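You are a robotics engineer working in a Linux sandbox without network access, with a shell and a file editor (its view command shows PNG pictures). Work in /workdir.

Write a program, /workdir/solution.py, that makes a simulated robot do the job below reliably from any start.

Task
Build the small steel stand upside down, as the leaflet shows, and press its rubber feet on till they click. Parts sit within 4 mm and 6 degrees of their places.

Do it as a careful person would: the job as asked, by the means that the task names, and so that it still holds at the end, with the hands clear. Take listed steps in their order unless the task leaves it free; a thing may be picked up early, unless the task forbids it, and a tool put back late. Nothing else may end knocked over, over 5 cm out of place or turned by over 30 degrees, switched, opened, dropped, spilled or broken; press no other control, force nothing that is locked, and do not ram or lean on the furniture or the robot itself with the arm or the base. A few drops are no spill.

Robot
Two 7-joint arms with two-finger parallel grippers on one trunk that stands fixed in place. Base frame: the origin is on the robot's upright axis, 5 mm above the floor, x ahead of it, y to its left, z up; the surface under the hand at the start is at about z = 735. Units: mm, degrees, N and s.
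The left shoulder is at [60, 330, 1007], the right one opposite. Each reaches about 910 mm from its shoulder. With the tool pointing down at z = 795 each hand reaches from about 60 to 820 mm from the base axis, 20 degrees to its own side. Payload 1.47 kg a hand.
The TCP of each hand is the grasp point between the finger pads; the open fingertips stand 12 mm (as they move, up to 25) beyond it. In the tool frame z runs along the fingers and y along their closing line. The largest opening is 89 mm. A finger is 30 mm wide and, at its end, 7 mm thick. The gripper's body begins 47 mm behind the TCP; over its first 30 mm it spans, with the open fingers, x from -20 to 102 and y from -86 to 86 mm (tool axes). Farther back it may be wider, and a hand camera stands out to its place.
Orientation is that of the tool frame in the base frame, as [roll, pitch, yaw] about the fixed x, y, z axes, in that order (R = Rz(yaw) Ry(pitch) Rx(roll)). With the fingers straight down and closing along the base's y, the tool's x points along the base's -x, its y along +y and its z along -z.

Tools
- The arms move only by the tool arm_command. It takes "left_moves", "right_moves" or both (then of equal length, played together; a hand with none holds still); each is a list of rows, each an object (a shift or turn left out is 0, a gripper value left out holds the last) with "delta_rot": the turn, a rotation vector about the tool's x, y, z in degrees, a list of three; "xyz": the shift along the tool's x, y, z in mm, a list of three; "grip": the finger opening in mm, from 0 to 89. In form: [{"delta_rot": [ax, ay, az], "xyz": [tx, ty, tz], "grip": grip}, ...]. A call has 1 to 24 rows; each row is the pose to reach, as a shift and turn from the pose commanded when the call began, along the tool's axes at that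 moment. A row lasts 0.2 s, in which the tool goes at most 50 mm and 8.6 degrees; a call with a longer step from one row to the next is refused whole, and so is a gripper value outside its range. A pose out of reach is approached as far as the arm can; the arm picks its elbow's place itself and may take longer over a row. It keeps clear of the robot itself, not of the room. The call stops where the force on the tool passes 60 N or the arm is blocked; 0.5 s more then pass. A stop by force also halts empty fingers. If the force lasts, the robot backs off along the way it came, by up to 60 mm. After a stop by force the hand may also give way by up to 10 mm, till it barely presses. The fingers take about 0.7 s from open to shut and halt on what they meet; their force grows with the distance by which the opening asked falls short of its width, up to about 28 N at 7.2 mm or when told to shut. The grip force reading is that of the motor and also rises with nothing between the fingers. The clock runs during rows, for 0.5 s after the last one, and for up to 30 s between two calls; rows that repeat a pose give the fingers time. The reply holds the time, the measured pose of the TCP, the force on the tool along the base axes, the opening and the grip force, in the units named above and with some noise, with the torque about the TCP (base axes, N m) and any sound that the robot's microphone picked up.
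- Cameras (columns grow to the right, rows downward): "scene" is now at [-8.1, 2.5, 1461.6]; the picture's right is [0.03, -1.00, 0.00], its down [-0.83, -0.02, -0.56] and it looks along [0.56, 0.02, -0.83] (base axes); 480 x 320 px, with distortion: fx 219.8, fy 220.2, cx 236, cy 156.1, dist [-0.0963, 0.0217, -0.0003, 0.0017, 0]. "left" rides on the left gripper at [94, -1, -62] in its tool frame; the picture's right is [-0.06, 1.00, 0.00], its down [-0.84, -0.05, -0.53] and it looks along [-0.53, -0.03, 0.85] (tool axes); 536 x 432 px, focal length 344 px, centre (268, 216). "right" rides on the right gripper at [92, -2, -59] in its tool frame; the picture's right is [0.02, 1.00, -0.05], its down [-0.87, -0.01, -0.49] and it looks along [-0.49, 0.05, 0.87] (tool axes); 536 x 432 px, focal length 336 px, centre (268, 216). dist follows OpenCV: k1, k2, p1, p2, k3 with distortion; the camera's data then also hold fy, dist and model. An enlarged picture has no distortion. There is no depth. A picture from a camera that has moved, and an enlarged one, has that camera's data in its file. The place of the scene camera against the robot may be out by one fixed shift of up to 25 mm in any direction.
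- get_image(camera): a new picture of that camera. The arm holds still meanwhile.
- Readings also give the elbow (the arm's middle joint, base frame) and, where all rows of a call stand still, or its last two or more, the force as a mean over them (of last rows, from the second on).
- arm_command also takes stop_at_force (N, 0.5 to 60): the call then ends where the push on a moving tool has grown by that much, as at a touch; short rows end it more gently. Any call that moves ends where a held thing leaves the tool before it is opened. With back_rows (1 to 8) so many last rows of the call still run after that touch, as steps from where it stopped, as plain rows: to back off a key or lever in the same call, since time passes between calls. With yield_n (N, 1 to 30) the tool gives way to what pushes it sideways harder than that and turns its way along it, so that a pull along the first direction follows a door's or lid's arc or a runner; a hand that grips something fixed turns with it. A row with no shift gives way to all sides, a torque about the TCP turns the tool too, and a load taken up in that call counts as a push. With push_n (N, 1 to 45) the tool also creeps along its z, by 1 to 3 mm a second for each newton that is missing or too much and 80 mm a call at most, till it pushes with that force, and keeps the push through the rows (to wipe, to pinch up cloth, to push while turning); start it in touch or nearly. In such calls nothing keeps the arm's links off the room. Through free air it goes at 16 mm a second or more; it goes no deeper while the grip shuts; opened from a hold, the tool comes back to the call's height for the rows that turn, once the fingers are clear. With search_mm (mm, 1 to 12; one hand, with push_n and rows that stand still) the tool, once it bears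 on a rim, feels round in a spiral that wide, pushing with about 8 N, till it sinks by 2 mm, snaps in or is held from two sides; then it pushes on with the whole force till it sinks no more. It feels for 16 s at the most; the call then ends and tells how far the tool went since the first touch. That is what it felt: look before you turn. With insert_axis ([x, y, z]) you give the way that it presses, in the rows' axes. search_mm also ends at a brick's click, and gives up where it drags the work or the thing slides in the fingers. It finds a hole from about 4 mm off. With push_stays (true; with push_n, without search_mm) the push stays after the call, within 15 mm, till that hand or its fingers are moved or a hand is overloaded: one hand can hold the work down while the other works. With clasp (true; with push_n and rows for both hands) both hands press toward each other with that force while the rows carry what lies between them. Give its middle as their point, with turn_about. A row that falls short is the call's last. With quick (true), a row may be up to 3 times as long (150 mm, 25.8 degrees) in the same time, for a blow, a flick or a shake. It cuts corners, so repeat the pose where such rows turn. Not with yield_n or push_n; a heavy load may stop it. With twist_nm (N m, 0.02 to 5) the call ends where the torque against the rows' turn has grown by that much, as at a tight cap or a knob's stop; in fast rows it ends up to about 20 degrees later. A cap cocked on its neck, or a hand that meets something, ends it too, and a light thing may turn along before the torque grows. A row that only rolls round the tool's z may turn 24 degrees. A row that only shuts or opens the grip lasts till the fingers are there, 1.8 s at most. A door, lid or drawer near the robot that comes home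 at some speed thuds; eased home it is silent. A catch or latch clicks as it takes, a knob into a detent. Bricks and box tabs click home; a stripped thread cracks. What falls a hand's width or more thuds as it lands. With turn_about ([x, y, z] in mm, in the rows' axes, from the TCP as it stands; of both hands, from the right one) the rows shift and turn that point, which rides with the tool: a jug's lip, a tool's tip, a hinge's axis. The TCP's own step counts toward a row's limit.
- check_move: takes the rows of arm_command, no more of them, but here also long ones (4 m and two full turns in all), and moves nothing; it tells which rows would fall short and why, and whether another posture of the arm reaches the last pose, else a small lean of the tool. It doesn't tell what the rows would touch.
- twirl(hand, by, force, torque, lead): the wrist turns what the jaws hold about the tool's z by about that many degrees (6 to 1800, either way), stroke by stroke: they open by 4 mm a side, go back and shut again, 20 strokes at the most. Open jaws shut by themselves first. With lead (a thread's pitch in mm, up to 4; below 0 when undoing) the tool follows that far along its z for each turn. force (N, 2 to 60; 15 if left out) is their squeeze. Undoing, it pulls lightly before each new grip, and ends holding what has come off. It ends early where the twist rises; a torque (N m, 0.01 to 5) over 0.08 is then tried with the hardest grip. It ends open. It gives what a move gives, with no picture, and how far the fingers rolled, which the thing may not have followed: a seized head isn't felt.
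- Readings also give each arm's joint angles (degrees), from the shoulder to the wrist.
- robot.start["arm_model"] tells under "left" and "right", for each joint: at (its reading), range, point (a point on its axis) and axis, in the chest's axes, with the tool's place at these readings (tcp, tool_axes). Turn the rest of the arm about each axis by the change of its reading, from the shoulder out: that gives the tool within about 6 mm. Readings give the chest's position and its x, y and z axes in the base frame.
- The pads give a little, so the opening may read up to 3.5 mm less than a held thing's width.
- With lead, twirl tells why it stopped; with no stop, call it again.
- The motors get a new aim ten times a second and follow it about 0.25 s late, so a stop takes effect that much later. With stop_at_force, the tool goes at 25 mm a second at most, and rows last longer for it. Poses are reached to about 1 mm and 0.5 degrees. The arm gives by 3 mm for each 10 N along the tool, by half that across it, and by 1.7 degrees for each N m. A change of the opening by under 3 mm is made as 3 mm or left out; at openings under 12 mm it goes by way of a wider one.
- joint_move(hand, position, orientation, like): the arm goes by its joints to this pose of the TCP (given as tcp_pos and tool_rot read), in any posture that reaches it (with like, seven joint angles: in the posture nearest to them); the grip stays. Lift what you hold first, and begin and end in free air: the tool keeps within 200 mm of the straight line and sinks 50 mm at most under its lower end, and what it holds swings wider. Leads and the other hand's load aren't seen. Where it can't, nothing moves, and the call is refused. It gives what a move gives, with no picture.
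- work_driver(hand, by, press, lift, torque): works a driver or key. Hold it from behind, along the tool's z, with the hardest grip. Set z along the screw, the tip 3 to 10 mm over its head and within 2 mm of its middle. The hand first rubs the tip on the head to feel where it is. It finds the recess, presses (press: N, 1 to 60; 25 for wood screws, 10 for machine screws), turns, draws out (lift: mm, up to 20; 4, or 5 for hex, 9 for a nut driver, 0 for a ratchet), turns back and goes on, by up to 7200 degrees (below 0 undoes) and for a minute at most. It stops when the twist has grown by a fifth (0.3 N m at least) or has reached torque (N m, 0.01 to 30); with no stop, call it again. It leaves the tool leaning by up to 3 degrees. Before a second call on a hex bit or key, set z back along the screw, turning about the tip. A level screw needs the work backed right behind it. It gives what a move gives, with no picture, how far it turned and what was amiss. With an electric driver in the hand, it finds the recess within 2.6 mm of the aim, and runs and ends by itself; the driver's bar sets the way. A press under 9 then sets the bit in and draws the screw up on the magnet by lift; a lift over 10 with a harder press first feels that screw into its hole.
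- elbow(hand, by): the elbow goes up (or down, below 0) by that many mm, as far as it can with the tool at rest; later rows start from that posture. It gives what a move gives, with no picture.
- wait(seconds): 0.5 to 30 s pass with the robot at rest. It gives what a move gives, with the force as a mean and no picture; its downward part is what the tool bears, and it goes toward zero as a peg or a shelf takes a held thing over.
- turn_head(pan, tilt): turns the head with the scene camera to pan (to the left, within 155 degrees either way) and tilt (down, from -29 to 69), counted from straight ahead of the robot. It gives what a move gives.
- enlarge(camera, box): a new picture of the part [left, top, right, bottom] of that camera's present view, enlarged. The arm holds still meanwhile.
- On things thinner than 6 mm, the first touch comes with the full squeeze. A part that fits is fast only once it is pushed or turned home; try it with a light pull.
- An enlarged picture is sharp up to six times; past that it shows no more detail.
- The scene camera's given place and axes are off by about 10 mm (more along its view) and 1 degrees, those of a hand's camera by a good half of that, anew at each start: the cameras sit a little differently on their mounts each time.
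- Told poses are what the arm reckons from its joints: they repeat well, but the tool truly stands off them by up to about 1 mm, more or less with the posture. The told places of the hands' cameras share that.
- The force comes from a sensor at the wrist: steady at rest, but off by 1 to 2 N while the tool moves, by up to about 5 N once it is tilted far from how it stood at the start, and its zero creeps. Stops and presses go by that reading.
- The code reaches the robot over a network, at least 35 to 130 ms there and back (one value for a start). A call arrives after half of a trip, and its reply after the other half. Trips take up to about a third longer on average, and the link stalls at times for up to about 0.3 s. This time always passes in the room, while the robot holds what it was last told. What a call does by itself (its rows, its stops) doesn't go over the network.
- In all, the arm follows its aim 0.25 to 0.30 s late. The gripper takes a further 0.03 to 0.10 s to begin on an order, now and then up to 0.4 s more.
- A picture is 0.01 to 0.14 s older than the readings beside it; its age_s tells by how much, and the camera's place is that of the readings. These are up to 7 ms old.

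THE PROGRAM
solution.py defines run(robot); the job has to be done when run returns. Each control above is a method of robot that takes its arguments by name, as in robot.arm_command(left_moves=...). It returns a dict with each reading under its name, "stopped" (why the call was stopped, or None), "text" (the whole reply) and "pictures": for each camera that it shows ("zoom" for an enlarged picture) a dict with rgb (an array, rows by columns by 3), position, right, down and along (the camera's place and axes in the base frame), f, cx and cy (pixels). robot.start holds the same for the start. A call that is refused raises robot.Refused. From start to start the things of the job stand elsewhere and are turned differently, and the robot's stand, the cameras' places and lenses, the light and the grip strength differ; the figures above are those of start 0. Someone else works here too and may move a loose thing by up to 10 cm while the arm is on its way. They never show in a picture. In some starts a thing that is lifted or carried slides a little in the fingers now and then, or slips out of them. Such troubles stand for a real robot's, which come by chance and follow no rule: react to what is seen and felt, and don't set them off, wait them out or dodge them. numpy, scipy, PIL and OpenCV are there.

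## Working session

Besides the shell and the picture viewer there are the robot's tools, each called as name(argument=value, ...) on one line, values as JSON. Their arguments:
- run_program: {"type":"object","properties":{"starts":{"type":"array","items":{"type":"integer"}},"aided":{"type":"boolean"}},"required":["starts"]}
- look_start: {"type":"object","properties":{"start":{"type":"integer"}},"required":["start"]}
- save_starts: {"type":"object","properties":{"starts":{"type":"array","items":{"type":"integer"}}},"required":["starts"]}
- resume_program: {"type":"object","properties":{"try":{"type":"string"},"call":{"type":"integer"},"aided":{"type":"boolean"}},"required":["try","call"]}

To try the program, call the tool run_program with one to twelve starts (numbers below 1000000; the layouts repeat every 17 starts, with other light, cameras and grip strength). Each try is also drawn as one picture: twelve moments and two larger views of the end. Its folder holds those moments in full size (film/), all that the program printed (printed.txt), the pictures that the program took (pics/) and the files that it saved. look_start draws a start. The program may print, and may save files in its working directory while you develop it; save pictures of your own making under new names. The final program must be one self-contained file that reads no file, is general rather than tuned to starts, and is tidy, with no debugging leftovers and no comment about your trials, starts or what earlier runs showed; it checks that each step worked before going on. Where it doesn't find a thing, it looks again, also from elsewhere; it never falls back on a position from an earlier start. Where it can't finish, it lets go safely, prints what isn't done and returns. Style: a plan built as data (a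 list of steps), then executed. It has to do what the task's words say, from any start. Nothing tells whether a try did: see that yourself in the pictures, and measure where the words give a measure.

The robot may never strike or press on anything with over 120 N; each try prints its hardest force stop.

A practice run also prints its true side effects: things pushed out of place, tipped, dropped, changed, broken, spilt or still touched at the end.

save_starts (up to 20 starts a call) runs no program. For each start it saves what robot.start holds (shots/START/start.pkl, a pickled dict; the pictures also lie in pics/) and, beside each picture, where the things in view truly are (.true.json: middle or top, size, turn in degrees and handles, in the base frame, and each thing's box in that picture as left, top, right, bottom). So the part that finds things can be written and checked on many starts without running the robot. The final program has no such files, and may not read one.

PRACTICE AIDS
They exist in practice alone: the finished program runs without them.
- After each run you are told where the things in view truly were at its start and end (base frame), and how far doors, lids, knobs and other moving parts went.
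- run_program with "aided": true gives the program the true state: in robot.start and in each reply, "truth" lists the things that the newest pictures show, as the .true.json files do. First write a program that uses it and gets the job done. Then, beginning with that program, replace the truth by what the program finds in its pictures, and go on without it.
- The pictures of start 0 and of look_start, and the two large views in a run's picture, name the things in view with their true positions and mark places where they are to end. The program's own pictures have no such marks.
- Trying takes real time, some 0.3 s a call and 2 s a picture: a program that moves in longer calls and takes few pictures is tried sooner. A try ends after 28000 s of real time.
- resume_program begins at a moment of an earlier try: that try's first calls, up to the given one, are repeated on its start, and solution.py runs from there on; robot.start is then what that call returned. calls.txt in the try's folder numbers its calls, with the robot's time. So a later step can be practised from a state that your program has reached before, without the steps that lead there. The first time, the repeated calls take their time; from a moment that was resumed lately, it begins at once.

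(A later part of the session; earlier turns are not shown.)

run_program(starts=[150,151,152,153,154,155,156,157,158,159])

```text
start 150: the program ran to its end; ended at 1601 s after 892 calls; force stops 0; side effects: none; picture: runs/038_start150/film.png
truly, at the start (base frame, mm): stand leg middle [650.0, 242.0, 838.0], turned 85.0 degrees; square sleeve middle [748.0, 296.0, 773.0], turned -125.0 degrees; stand leg middle [592.0, -383.0, 838.0], turned -94.0 degrees; square sleeve middle [376.0, -328.0, 773.0], turned 154.0 degrees; stand leg middle [671.0, -391.0, 838.0], turned 85.0 degrees; square sleeve middle [696.0, -240.0, 773.0], turned 10.0 degrees; stand leg middle [729.0, 234.0, 838.0], turned 85.0 degrees; square sleeve middle [407.0, 176.0, 773.0], turned 116.0 degrees; long rail middle [600.0, 110.0, 760.0], turned -180.0 degrees; long rail middle [611.0, 178.0, 760.0], turned -7.0 degrees; short rail middle [650.0, -298.0, 760.0], turned -176.0 degrees; short rail middle [422.0, -102.0, 760.0], turned 86.0 degrees; rubber foot middle [722.0, 54.0, 763.0], turned -15.0 degrees; rubber foot middle [404.0, -431.0, 763.0], turned 178.0 degrees; rubber foot middle [579.0, -481.0, 763.0], turned 134.0 degrees; rubber foot middle [561.0, 236.0, 763.0], turned -147.0 degrees
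truly, at the end (base frame, mm): square sleeve middle [663.0, 37.0, 890.0], turned -95.0 degrees; square sleeve middle [481.0, -170.0, 890.0], turned -95.0 degrees; square sleeve middle [642.0, -186.0, 890.0], turned -5.0 degrees; stand leg middle [663.0, 37.0, 841.0], turned 85.0 degrees; square sleeve middle [500.0, 51.0, 890.0], turned 86.0 degrees; long rail middle [490.0, -59.0, 870.0], turned 85.0 degrees; long rail middle [653.0, -74.0, 870.0], turned 85.0 degrees; short rail middle [581.0, 44.0, 873.0], turned 175.0 degrees; short rail middle [562.0, -178.0, 873.0], turned 175.0 degrees; rubber foot middle [500.0, 52.0, 921.0], turned -4.0 degrees; rubber foot middle [480.0, -170.0, 921.0], turned 174.0 degrees; rubber foot middle [643.0, -185.0, 921.0], turned 85.0 degrees; rubber foot middle [663.0, 37.0, 921.0], turned -95.0 degrees; oil can middle [589.0, 526.0, 834.0], turned 2.0 degrees
fit short rail 1: the short rail was no longer there
The stand is built and its feet are pressed on.

start 151: the program ran to its end; ended at 1630 s after 938 calls; force stops 0; side effects: none; picture: runs/038_start151/film.png
truly, at the start (base frame, mm): stand leg middle [620.0, 281.0, 831.0], turned 90.0 degrees; square sleeve middle [675.0, 429.0, 753.0], turned -175.0 degrees; stand leg middle [624.0, -303.0, 831.0], turned 90.0 degrees; square sleeve middle [582.0, -451.0, 760.0], turned -80.0 degrees; stand leg middle [698.0, -303.0, 831.0], turned 89.0 degrees; square sleeve middle [500.0, -295.0, 771.0], turned -73.0 degrees; stand leg middle [694.0, 282.0, 831.0], turned 90.0 degrees; square sleeve middle [453.0, 72.0, 771.0], turned 179.0 degrees; long rail middle [585.0, 150.0, 759.0], turned -178.0 degrees; long rail middle [582.0, 230.0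, 759.0], turned 173.0 degrees; short rail middle [579.0, -175.0, 759.0], turned -170.0 degrees; short rail middle [732.0, -145.0, 759.0], turned -77.0 degrees; rubber foot middle [734.0, 75.0, 762.0], turned 116.0 degrees; rubber foot middle [394.0, -150.0, 759.0], turned 62.0 degrees; rubber foot middle [434.0, -112.0, 762.0], turned 84.0 degrees; rubber foot middle [398.0, 252.0, 762.0], turned 152.0 degrees
truly, at the end (base frame, mm): stand leg middle [498.0, 92.0, 834.0], turned 0.0 degrees; square sleeve middle [651.0, 93.0, 880.0], turned -180.0 degrees; stand leg middle [500.0, -116.0, 834.0], turned 90.0 degrees; square sleeve middle [653.0, -115.0, 880.0], turned 90.0 degrees; square sleeve middle [499.0, -116.0, 880.0], turned 0.0 degrees; stand leg middle [651.0, 93.0, 834.0], turned 90.0 degrees; square sleeve middle [498.0, 92.0, 880.0], turned -90.0 degrees; long rail middle [651.0, -11.0, 862.0], turned 91.0 degrees; long rail middle [499.0, -12.0, 862.0], turned 91.0 degrees; short rail middle [576.0, -115.0, 865.0], turned -180.0 degrees; short rail middle [575.0, 93.0, 865.0], turned -180.0 degrees; rubber foot middle [651.0, 93.0, 909.0], turned -179.0 degrees; rubber foot middle [500.0, -116.0, 909.0], turned 90.0 degrees; rubber foot middle [652.0, -115.0, 909.0], turned 90.0 degrees; rubber foot middle [498.0, 92.0, 909.0], turned 90.0 degrees; tumbler middle [615.0, 594.0, 787.0], turned 161.0 degrees
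The stand is built and its feet are pressed on.

start 152: the program ran to its end; ended at 1625 s after 1005 calls; force stops 0; side effects: none; picture: runs/038_start152/film.png
truly, at the start (base frame, mm): stand leg middle [587.0, 230.0, 829.0], turned 84.0 degrees; square sleeve middle [599.0, 334.0, 766.0], turned -49.0 degrees; stand leg middle [526.0, -377.0, 829.0], turned 84.0 degrees; square sleeve middle [343.0, -303.0, 766.0], turned 174.0 degrees; stand leg middle [603.0, -385.0, 829.0], turned 84.0 degrees; square sleeve middle [399.0, -427.0, 766.0], turned -151.0 degrees; stand leg middle [664.0, 222.0, 829.0], turned 84.0 degrees; square sleeve middle [696.0, 265.0, 766.0], turned -29.0 degrees; long rail middle [533.0, 115.0, 753.0], turned 177.0 degrees; long rail middle [540.0, 189.0, 753.0], turned 168.0 degrees; short rail middle [495.0, -232.0, 753.0], turned 179.0 degrees; short rail middle [465.0, -296.0, 753.0], turned 179.0 degrees; rubber foot middle [488.0, 273.0, 756.0], turned -44.0 degrees; rubber foot middle [360.0, -221.0, 756.0], turned -114.0 degrees; rubber foot middle [398.0, -497.0, 745.0], turned 103.0 degrees; rubber foot middle [393.0, 22.0, 756.0], turned -79.0 degrees
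truly, at the end (base frame, mm): stand leg middle [440.0, 47.0, 832.0], turned -6.0 degrees; square sleeve middle [440.0, 47.0, 880.0], turned -6.0 degrees; stand leg middle [419.0, -169.0, 832.0], turned 84.0 degrees; square sleeve middle [418.0, -169.0, 880.0], turned 174.0 degrees; stand leg middle [576.0, -185.0, 832.0], turned 84.0 degrees; square sleeve middle [577.0, -185.0, 880.0], turned -96.0 degrees; stand leg middle [598.0, 31.0, 832.0], turned -6.0 degrees; square sleeve middle [598.0, 31.0, 880.0], turned -96.0 degrees; long rail middle [587.0, -76.0, 861.0], turned -96.0 degrees; long rail middle [429.0, -61.0, 861.0], turned 84.0 degrees; short rail middle [519.0, 39.0, 864.0], turned 174.0 degrees; short rail middle [498.0, -176.0, 864.0], turned 174.0 degrees; rubber foot middle [598.0, 31.0, 910.0], turned -95.0 degrees; rubber foot middle [419.0, -169.0, 910.0], turned -95.0 degrees; rubber foot middle [576.0, -185.0, 910.0], turned -96.0 degrees; rubber foot middle [440.0, 47.0, 910.0], turned 174.0 degrees
fit short rail 1: the fingers met something on their way to the short rail
fit short rail 1: a part was not where it had been
fit short rail 1: the fingers met something on their way to the short rail
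fit short rail 1: the fingers met something on their way to the short rail
The stand is built and its feet are pressed on.

start 153: the program ran to its end; ended at 805 s after 354 calls; force stops 0; side effects: none; picture: runs/038_start153/film.png
truly, at the start (base frame, mm): stand leg middle [476.0, 253.0, 827.0], turned 97.0 degrees; square sleeve middle [620.0, 58.0, 766.0], turned 97.0 degrees; stand leg middle [544.0, -341.0, 827.0], turned 97.0 degrees; square sleeve middle [636.0, -199.0, 766.0], turned -162.0 degrees; stand leg middle [620.0, -332.0, 827.0], turned 97.0 degrees; square sleeve middle [361.0, -294.0, 766.0], turned 81.0 degrees; stand leg middle [551.0, 261.0, 827.0], turned 97.0 degrees; square sleeve middle [267.0, 248.0, 766.0], turned -166.0 degrees; long rail middle [429.0, 120.0, 753.0], turned 14.0 degrees; long rail middle [441.0, 178.0, 753.0], turned -165.0 degrees; short rail middle [504.0, -247.0, 753.0], turned 32.0 degrees; short rail middle [301.0, -140.0, 753.0], turned -84.0 degrees; rubber foot middle [431.0, 309.0, 756.0], turned 108.0 degrees; rubber foot middle [335.0, -396.0, 756.0], turned 90.0 degrees; rubber foot middle [599.0, -381.0, 756.0], turned -70.0 degrees; rubber foot middle [367.0, 278.0, 756.0], turned -152.0 degrees
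truly, at the end (base frame, mm): stand leg middle [374.0, 47.0, 830.0], turned 7.0 degrees; square sleeve middle [620.0, 58.0, 766.0], turned 97.0 degrees; stand leg middle [398.0, -163.0, 830.0], turned 96.0 degrees; square sleeve middle [636.0, -199.0, 766.0], turned -162.0 degrees; stand leg middle [552.0, -147.0, 830.0], turned -173.0 degrees; square sleeve middle [361.0, -294.0, 766.0], turned 81.0 degrees; stand leg middle [551.0, 261.0, 827.0], turned 97.0 degrees; square sleeve middle [267.0, 248.0, 766.0], turned -166.0 degrees; long rail middle [429.0, 120.0, 753.0], turned 14.0 degrees; long rail middle [441.0, 178.0, 753.0], turned -165.0 degrees; short rail middle [504.0, -247.0, 753.0], turned 32.0 degrees; short rail middle [301.0, -140.0, 753.0], turned -84.0 degrees; rubber foot middle [431.0, 309.0, 756.0], turned 108.0 degrees; rubber foot middle [335.0, -396.0, 756.0], turned 90.0 degrees; rubber foot middle [599.0, -381.0, 756.0], turned -70.0 degrees; rubber foot middle [367.0, 278.0, 756.0], turned -152.0 degrees
fit leg 1: a part was not where it had been
fit leg 3: a part was not where it had been
fit leg 3: a part was not where it had been
fit leg 3: a part was not where it had been
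fit leg 3: a part was not where it had been
fit leg 3: a part was not where it had been
fit leg 3: a part was not where it had been
fit leg 3: a part was not where it had been
fit leg 3: a part was not where it had been
fit leg 3: the leg slipped out of the fingers
fit leg 3: a part was not where it had been
fit leg 3: a part was not where it had been
fit leg 3: a part was not where it had been
Not done: fit leg 3; fit leg 4; make room for the rails; fit long rail 1; fit long rail 2; fit short rail 1; fit short rail 2; fit sleeve 1; fit sleeve 2; fit sleeve 3; fit sleeve 4; fit foot 1; fit foot 2; fit foot 3; fit foot 4; press foot 1 till it clicks; press foot 2 till it clicks; press foot 3 till it clicks; press foot 4 till it clicks; take the hands away

start 154: the program ran to its end; ended at 1484 s after 913 calls; force stops 0; side effects: none; picture: runs/038_start154/film.png
truly, at the start (base frame, mm): stand leg middle [484.0, 190.0, 839.0], turned 91.0 degrees; square sleeve middle [652.0, 211.0, 761.0], turned 28.0 degrees; stand leg middle [496.0, -369.0, 839.0], turned 89.0 degrees; square sleeve middle [453.0, -536.0, 768.0], turned 129.0 degrees; stand leg middle [571.0, -394.0, 839.0], turned 91.0 degrees; square sleeve middle [471.0, -473.0, 779.0], turned 147.0 degrees; stand leg middle [558.0, 192.0, 839.0], turned 91.0 degrees; square sleeve middle [264.0, 172.0, 779.0], turned 138.0 degrees; long rail middle [422.0, 67.0, 766.0], turned 178.0 degrees; long rail middle [430.0, 139.0, 766.0], turned -10.0 degrees; short rail middle [457.0, -266.0, 766.0], turned 0.0 degrees; short rail middle [647.0, -280.0, 762.0], turned 76.0 degrees; rubber foot middle [507.0, 261.0, 769.0], turned 75.0 degrees; rubber foot middle [617.0, -465.0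, 769.0], turned -12.0 degrees; rubber foot middle [299.0, -292.0, 769.0], turned -104.0 degrees; rubber foot middle [314.0, 5.0, 769.0], turned 148.0 degrees
truly, at the end (base frame, mm): square sleeve middle [518.0, 2.0, 888.0], turned 92.0 degrees; stand leg middle [369.0, -209.0, 842.0], turned 91.0 degrees; stand leg middle [518.0, 2.0, 842.0], turned 91.0 degrees; square sleeve middle [365.0, -1.0, 888.0], turned 1.0 degrees; long rail middle [367.0, -105.0, 870.0], turned -89.0 degrees; long rail middle [520.0, -102.0, 870.0], turned 91.0 degrees; short rail middle [442.0, 0.0, 873.0], turned 1.0 degrees; short rail middle [446.0, -208.0, 873.0], turned -179.0 degrees; rubber foot middle [518.0, 2.0, 917.0], turned 1.0 degrees; rubber foot middle [522.0, -206.0, 917.0], turned 91.0 degrees; rubber foot middle [369.0, -209.0, 917.0], turned 2.0 degrees; rubber foot middle [365.0, -1.0, 917.0], turned -179.0 degrees; paint tin middle [578.0, 483.0, 828.0], turned 33.0 degrees; paint tin middle [660.0, -692.0, 828.0], turned 135.0 degrees
The stand is built and its feet are pressed on.

start 155: the program ran to its end; ended at 1599 s after 947 calls; force stops 0; side effects: none; picture: runs/038_start155/film.png
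truly, at the start (base frame, mm): stand leg middle [555.0, 227.0, 836.0], turned 177.0 degrees; square sleeve middle [619.0, -21.0, 774.0], turned -146.0 degrees; stand leg middle [525.0, -375.0, 836.0], turned 87.0 degrees; square sleeve middle [349.0, -261.0, 774.0], turned 19.0 degrees; stand leg middle [602.0, -379.0, 836.0], turned 87.0 degrees; square sleeve middle [646.0, -327.0, 774.0], turned 82.0 degrees; stand leg middle [632.0, 223.0, 836.0], turned 87.0 degrees; square sleeve middle [680.0, 240.0, 774.0], turned -155.0 degrees; long rail middle [511.0, 97.0, 761.0], turned -174.0 degrees; long rail middle [512.0, 175.0, 761.0], turned 177.0 degrees; short rail middle [649.0, -260.0, 761.0], turned 34.0 degrees; short rail middle [368.0, -332.0, 761.0], turned -154.0 degrees; rubber foot middle [602.0, 290.0, 764.0], turned 110.0 degrees; rubber foot middle [643.0, -447.0, 764.0], turned -170.0 degrees; rubber foot middle [448.0, 257.0, 764.0], turned 87.0 degrees; stand frame middle [493.0, -72.0, 773.0], turned -93.0 degrees
truly, at the end (base frame, mm): stand leg middle [420.0, 39.0, 838.0], turned 87.0 degrees; square sleeve middle [420.0, 39.0, 886.0], turned -3.0 degrees; stand leg middle [409.0, -175.0, 838.0], turned 87.0 degrees; square sleeve middle [409.0, -175.0, 886.0], turned 177.0 degrees; square sleeve middle [566.0, -183.0, 886.0], turned -3.0 degrees; square sleeve middle [576.0, 31.0, 886.0], turned 87.0 degrees; long rail middle [571.0, -76.0, 867.0], turned -93.0 degrees; long rail middle [415.0, -68.0, 867.0], turned 87.0 degrees; short rail middle [498.0, 35.0, 870.0], turned -2.0 degrees; short rail middle [487.0, -179.0, 870.0], turned 177.0 degrees; rubber foot middle [576.0, 31.0, 916.0], turned 86.0 degrees; rubber foot middle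 [566.0, -183.0, 916.0], turned -93.0 degrees; rubber foot middle [409.0, -175.0, 916.0], turned -3.0 degrees; rubber foot middle [420.0, 39.0, 916.0], turned -3.0 degrees
fit sleeve 2: the sleeve slipped out of the fingers
fit sleeve 2: the sleeve slipped out of the fingers
The stand is built and its feet are pressed on.

start 156: the program ran to its end; ended at 1666 s after 976 calls; force stops 0; side effects: none; picture: runs/038_start156/film.png
truly, at the start (base frame, mm): stand leg middle [577.0, 265.0, 827.0], turned -173.0 degrees; square sleeve middle [480.0, 130.0, 766.0], turned -82.0 degrees; stand leg middle [615.0, -326.0, 827.0], turned 94.0 degrees; square sleeve middle [468.0, -216.0, 766.0], turned -122.0 degrees; stand leg middle [690.0, -321.0, 827.0], turned 94.0 degrees; square sleeve middle [411.0, -278.0, 766.0], turned 179.0 degrees; stand leg middle [652.0, 269.0, 827.0], turned 94.0 degrees; square sleeve middle [593.0, 351.0, 766.0], turned 56.0 degrees; long rail middle [684.0, 27.0, 753.0], turned -77.0 degrees; long rail middle [540.0, 190.0, 753.0], turned -173.0 degrees; short rail middle [747.0, -190.0, 749.0], turned -87.0 degrees; short rail middle [598.0, -195.0, 753.0], turned -6.0 degrees; rubber foot middle [371.0, 225.0, 756.0], turned 30.0 degrees; rubber foot middle [611.0, -458.0, 745.0], turned -13.0 degrees; rubber foot middle [656.0, -273.0, 756.0], turned -44.0 degrees; rubber foot middle [391.0, -25.0, 756.0], turned 47.0 degrees
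truly, at the end (base frame, mm): stand leg middle [466.0, 66.0, 829.0], turned 94.0 degrees; square sleeve middle [465.0, 66.0, 876.0], turned 94.0 degrees; stand leg middle [479.0, -144.0, 829.0], turned 94.0 degrees; square sleeve middle [634.0, -133.0, 876.0], turned -86.0 degrees; square sleeve middle [480.0, -144.0, 876.0], turned -86.0 degrees; stand leg middle [620.0, 76.0, 829.0], turned 4.0 degrees; square sleeve middle [620.0, 76.0, 876.0], turned 4.0 degrees; long rail middle [626.0, -29.0, 858.0], turned -86.0 degrees; long rail middle [472.0, -38.0, 858.0], turned 94.0 degrees; short rail middle [543.0, 72.0, 860.0], turned -176.0 degrees; short rail middle [557.0, -139.0, 860.0], turned 4.0 degrees; rubber foot middle [620.0, 76.0, 906.0], turned 93.0 degrees; rubber foot middle [479.0, -144.0, 906.0], turned 4.0 degrees; rubber foot middle [633.0, -134.0, 906.0], turned 3.0 degrees; rubber foot middle [466.0, 66.0, 906.0], turned -176.0 degrees
The stand is built and its feet are pressed on.

start 157: the program ran to its end; ended at 1535 s after 918 calls; force stops 0; side effects: none; picture: runs/038_start157/film.png
truly, at the start (base frame, mm): stand leg middle [542.0, 296.0, 828.0], turned 98.0 degrees; square sleeve middle [534.0, 335.0, 764.0], turned 7.0 degrees; stand leg middle [610.0, -328.0, 828.0], turned 96.0 degrees; square sleeve middle [398.0, -34.0, 764.0], turned -153.0 degrees; stand leg middle [689.0, -320.0, 828.0], turned 96.0 degrees; square sleeve middle [719.0, -122.0, 764.0], turned -10.0 degrees; stand leg middle [621.0, 304.0, 828.0], turned -88.0 degrees; square sleeve middle [379.0, 411.0, 752.0], turned 85.0 degrees; long rail middle [522.0, 157.0, 751.0], turned 175.0 degrees; long rail middle [507.0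, 237.0, 751.0], turned -170.0 degrees; short rail middle [534.0, -189.0, 751.0], turned -176.0 degrees; short rail middle [554.0, -281.0, 751.0], turned -2.0 degrees; rubber foot middle [330.0, 239.0, 754.0], turned 110.0 degrees; rubber foot middle [696.0, -379.0, 754.0], turned -141.0 degrees; rubber foot middle [388.0, -127.0, 754.0], turned -142.0 degrees; rubber foot middle [529.0, 392.0, 754.0], turned 133.0 degrees
truly, at the end (base frame, mm): stand leg middle [433.0, 80.0, 831.0], turned 6.0 degrees; square sleeve middle [596.0, 98.0, 880.0], turned 6.0 degrees; stand leg middle [458.0, -142.0, 831.0], turned 96.0 degrees; square sleeve middle [458.0, -141.0, 880.0], turned -174.0 degrees; square sleeve middle [620.0, -124.0, 880.0], turned 6.0 degrees; square sleeve middle [433.0, 81.0, 880.0], turned 96.0 degrees; long rail middle [607.0, -13.0, 861.0], turned 96.0 degrees; long rail middle [446.0, -31.0, 861.0], turned 96.0 degrees; short rail middle [514.0, 89.0, 864.0], turned -173.0 degrees; short rail middle [539.0, -132.0, 864.0], turned 6.0 degrees; rubber foot middle [433.0, 80.0, 912.0], turned 7.0 degrees; rubber foot middle [620.0, -124.0, 912.0], turned -84.0 degrees; rubber foot middle [458.0, -142.0, 912.0], turned -173.0 degrees; rubber foot middle [596.0, 98.0, 912.0], turned 96.0 degrees; paint tin middle [664.0, -656.0, 811.0], turned 21.0 degrees
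fit short rail 2: the short rail slipped out of the fingers
The stand is built and its feet are pressed on.

start 158: the program ran to its end; ended at 1582 s after 912 calls; force stops 0; side effects: none; picture: runs/038_start158/film.png
truly, at the start (base frame, mm): stand leg middle [643.0, 202.0, 832.0], turned 84.0 degrees; square sleeve middle [771.0, 253.0, 768.0], turned 112.0 degrees; stand leg middle [573.0, -420.0, 832.0], turned 84.0 degrees; square sleeve middle [713.0, -411.0, 768.0], turned 110.0 degrees; stand leg middle [652.0, -429.0, 832.0], turned 88.0 degrees; square sleeve middle [411.0, -322.0, 768.0], turned 135.0 degrees; stand leg middle [722.0, 194.0, 832.0], turned 84.0 degrees; square sleeve middle [717.0, 272.0, 768.0], turned 16.0 degrees; long rail middle [582.0, 64.0, 755.0], turned 175.0 degrees; long rail middle [582.0, 153.0, 755.0], turned 174.0 degrees; short rail middle [557.0, -295.0, 755.0], turned 156.0 degrees; short rail middle [704.0, -178.0, 755.0], turned -99.0 degrees; rubber foot middle [598.0, 287.0, 758.0], turned -37.0 degrees; rubber foot middle [436.0, -488.0, 758.0], turned 17.0 degrees; rubber foot middle [417.0, -418.0, 758.0], turned -42.0 degrees; rubber foot middle [531.0, 297.0, 758.0], turned 88.0 degrees
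truly, at the end (base frame, mm): stand leg middle [490.0, 16.0, 835.0], turned -6.0 degrees; square sleeve middle [652.0, -2.0, 884.0], turned 174.0 degrees; stand leg middle [465.0, -205.0, 835.0], turned 84.0 degrees; square sleeve middle [628.0, -223.0, 884.0], turned 174.0 degrees; square sleeve middle [466.0, -205.0, 884.0], turned -96.0 degrees; stand leg middle [652.0, -2.0, 835.0], turned 84.0 degrees; square sleeve middle [490.0, 17.0, 884.0], turned 83.0 degrees; long rail middle [640.0, -113.0, 865.0], turned -96.0 degrees; long rail middle [478.0, -95.0, 865.0], turned 83.0 degrees; short rail middle [571.0, 8.0, 868.0], turned 173.0 degrees; short rail middle [547.0, -213.0, 868.0], turned 173.0 degrees; rubber foot middle [652.0, -2.0, 916.0], turned -96.0 degrees; rubber foot middle [628.0, -223.0, 916.0], turned 84.0 degrees; rubber foot middle [465.0, -205.0, 916.0], turned -6.0 degrees; rubber foot middle [490.0, 16.0, 916.0], turned -6.0 degrees; tumbler middle [530.0, 516.0, 782.0], turned 94.0 degrees
fit short rail 2: the fingers did not close on the short rail
fit short rail 2: a part was not where it had been
The stand is built and its feet are pressed on.

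start 159: the program ran to its end; ended at 1647 s after 958 calls; force stops 0; side effects: none; picture: runs/038_start159/film.png
truly, at the start (base frame, mm): stand leg middle [457.0, 199.0, 842.0], turned 90.0 degrees; square sleeve middle [244.0, 190.0, 779.0], turned 143.0 degrees; stand leg middle [454.0, -417.0, 842.0], turned 90.0 degrees; square sleeve middle [408.0, -566.0, 760.0], turned 28.0 degrees; stand leg middle [532.0, -418.0, 842.0], turned 88.0 degrees; square sleeve middle [614.0, -260.0, 767.0], turned 34.0 degrees; stand leg middle [535.0, 199.0, 842.0], turned 89.0 degrees; square sleeve middle [500.0, 289.0, 779.0], turned -145.0 degrees; long rail middle [404.0, 66.0, 766.0], turned 172.0 degrees; long rail middle [414.0, 125.0, 766.0], turned 173.0 degrees; short rail middle [320.0, -368.0, 766.0], turned -41.0 degrees; short rail middle [542.0, -195.0, 766.0], turned -93.0 degrees; rubber foot middle [378.0, 338.0, 757.0], turned -117.0 degrees; rubber foot middle [491.0, -474.0, 769.0], turned 122.0 degrees; rubber foot middle [298.0, 269.0, 769.0], turned -21.0 degrees; stand frame middle [406.0, -109.0, 779.0], turned -90.0 degrees
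truly, at the end (base frame, mm): stand leg middle [326.0, 1.0, 845.0], turned -1.0 degrees; square sleeve middle [326.0, 1.0, 894.0], turned -1.0 degrees; stand leg middle [326.0, -218.0, 845.0], turned 90.0 degrees; square sleeve middle [325.0, -218.0, 894.0], turned 180.0 degrees; stand leg middle [486.0, -219.0, 845.0], turned 90.0 degrees; square sleeve middle [486.0, -219.0, 894.0], turned 90.0 degrees; stand leg middle [487.0, 0.0, 845.0], turned 90.0 degrees; square sleeve middle [487.0, 0.0, 894.0], turned 180.0 degrees; long rail middle [326.0, -108.0, 875.0], turned -90.0 degrees; long rail middle [487.0, -109.0, 875.0], turned -90.0 degrees; short rail middle [406.0, -218.0, 878.0], turned 0.0 degrees; short rail middle [407.0, 1.0, 878.0], turned -180.0 degrees; rubber foot middle [487.0, 0.0, 925.0], turned 89.0 degrees; rubber foot middle [326.0, -218.0, 925.0], turned 180.0 degrees; rubber foot middle [486.0, -218.0, 925.0], turned 89.0 degrees; rubber foot middle [326.0, 1.0, 925.0], turned -1.0 degrees
fit sleeve 4: the sleeve was no longer there
The stand is built and its feet are pressed on.
```

```bash
cd /workdir; ls; ls runs | tail -15; cat mk.sh; cat runs/038_start153/printed.txt | head -50
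```

```text
__pycache__
dev
mk.sh
mki.sh
mont.py
pics
runs
shots
solution.py
src
start0
037_start134
037_start135
037_start136
037_start142
037_start143
038_start150
038_start151
038_start152
038_start153
038_start154
038_start155
038_start156
038_start157
038_start158
038_start159
#!/bin/sh
# ./mk.sh N : dev build that stops after N troubles; ./mk.sh : clean build
cd /workdir
if [ -n "$1" ]; then (cat src/[a-y]_*.py dev/hook.py; echo "MAXTROUBLE=$1") > solution.py; else cat src/[a-y]_*.py > solution.py; fi
python3 -m py_compile solution.py && (python3 -m pyflakes solution.py 2>/dev/null | head)
fit leg 1: a part was not where it had been
fit leg 3: a part was not where it had been
fit leg 3: a part was not where it had been
fit leg 3: a part was not where it had been
fit leg 3: a part was not where it had been
fit leg 3: a part was not where it had been
fit leg 3: a part was not where it had been
fit leg 3: a part was not where it had been
fit leg 3: a part was not where it had been
fit leg 3: the leg slipped out of the fingers
fit leg 3: a part was not where it had been
fit leg 3: a part was not where it had been
fit leg 3: a part was not where it had been
Not done: fit leg 3; fit leg 4; make room for the rails; fit long rail 1; fit long rail 2; fit short rail 1; fit short rail 2; fit sleeve 1; fit sleeve 2; fit sleeve 3; fit sleeve 4; fit foot 1; fit foot 2; fit foot 3; fit foot 4; press foot 1 till it clicks; press foot 2 till it clicks; press foot 3 till it clicks; press foot 4 till it clicks; take the hands away
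```

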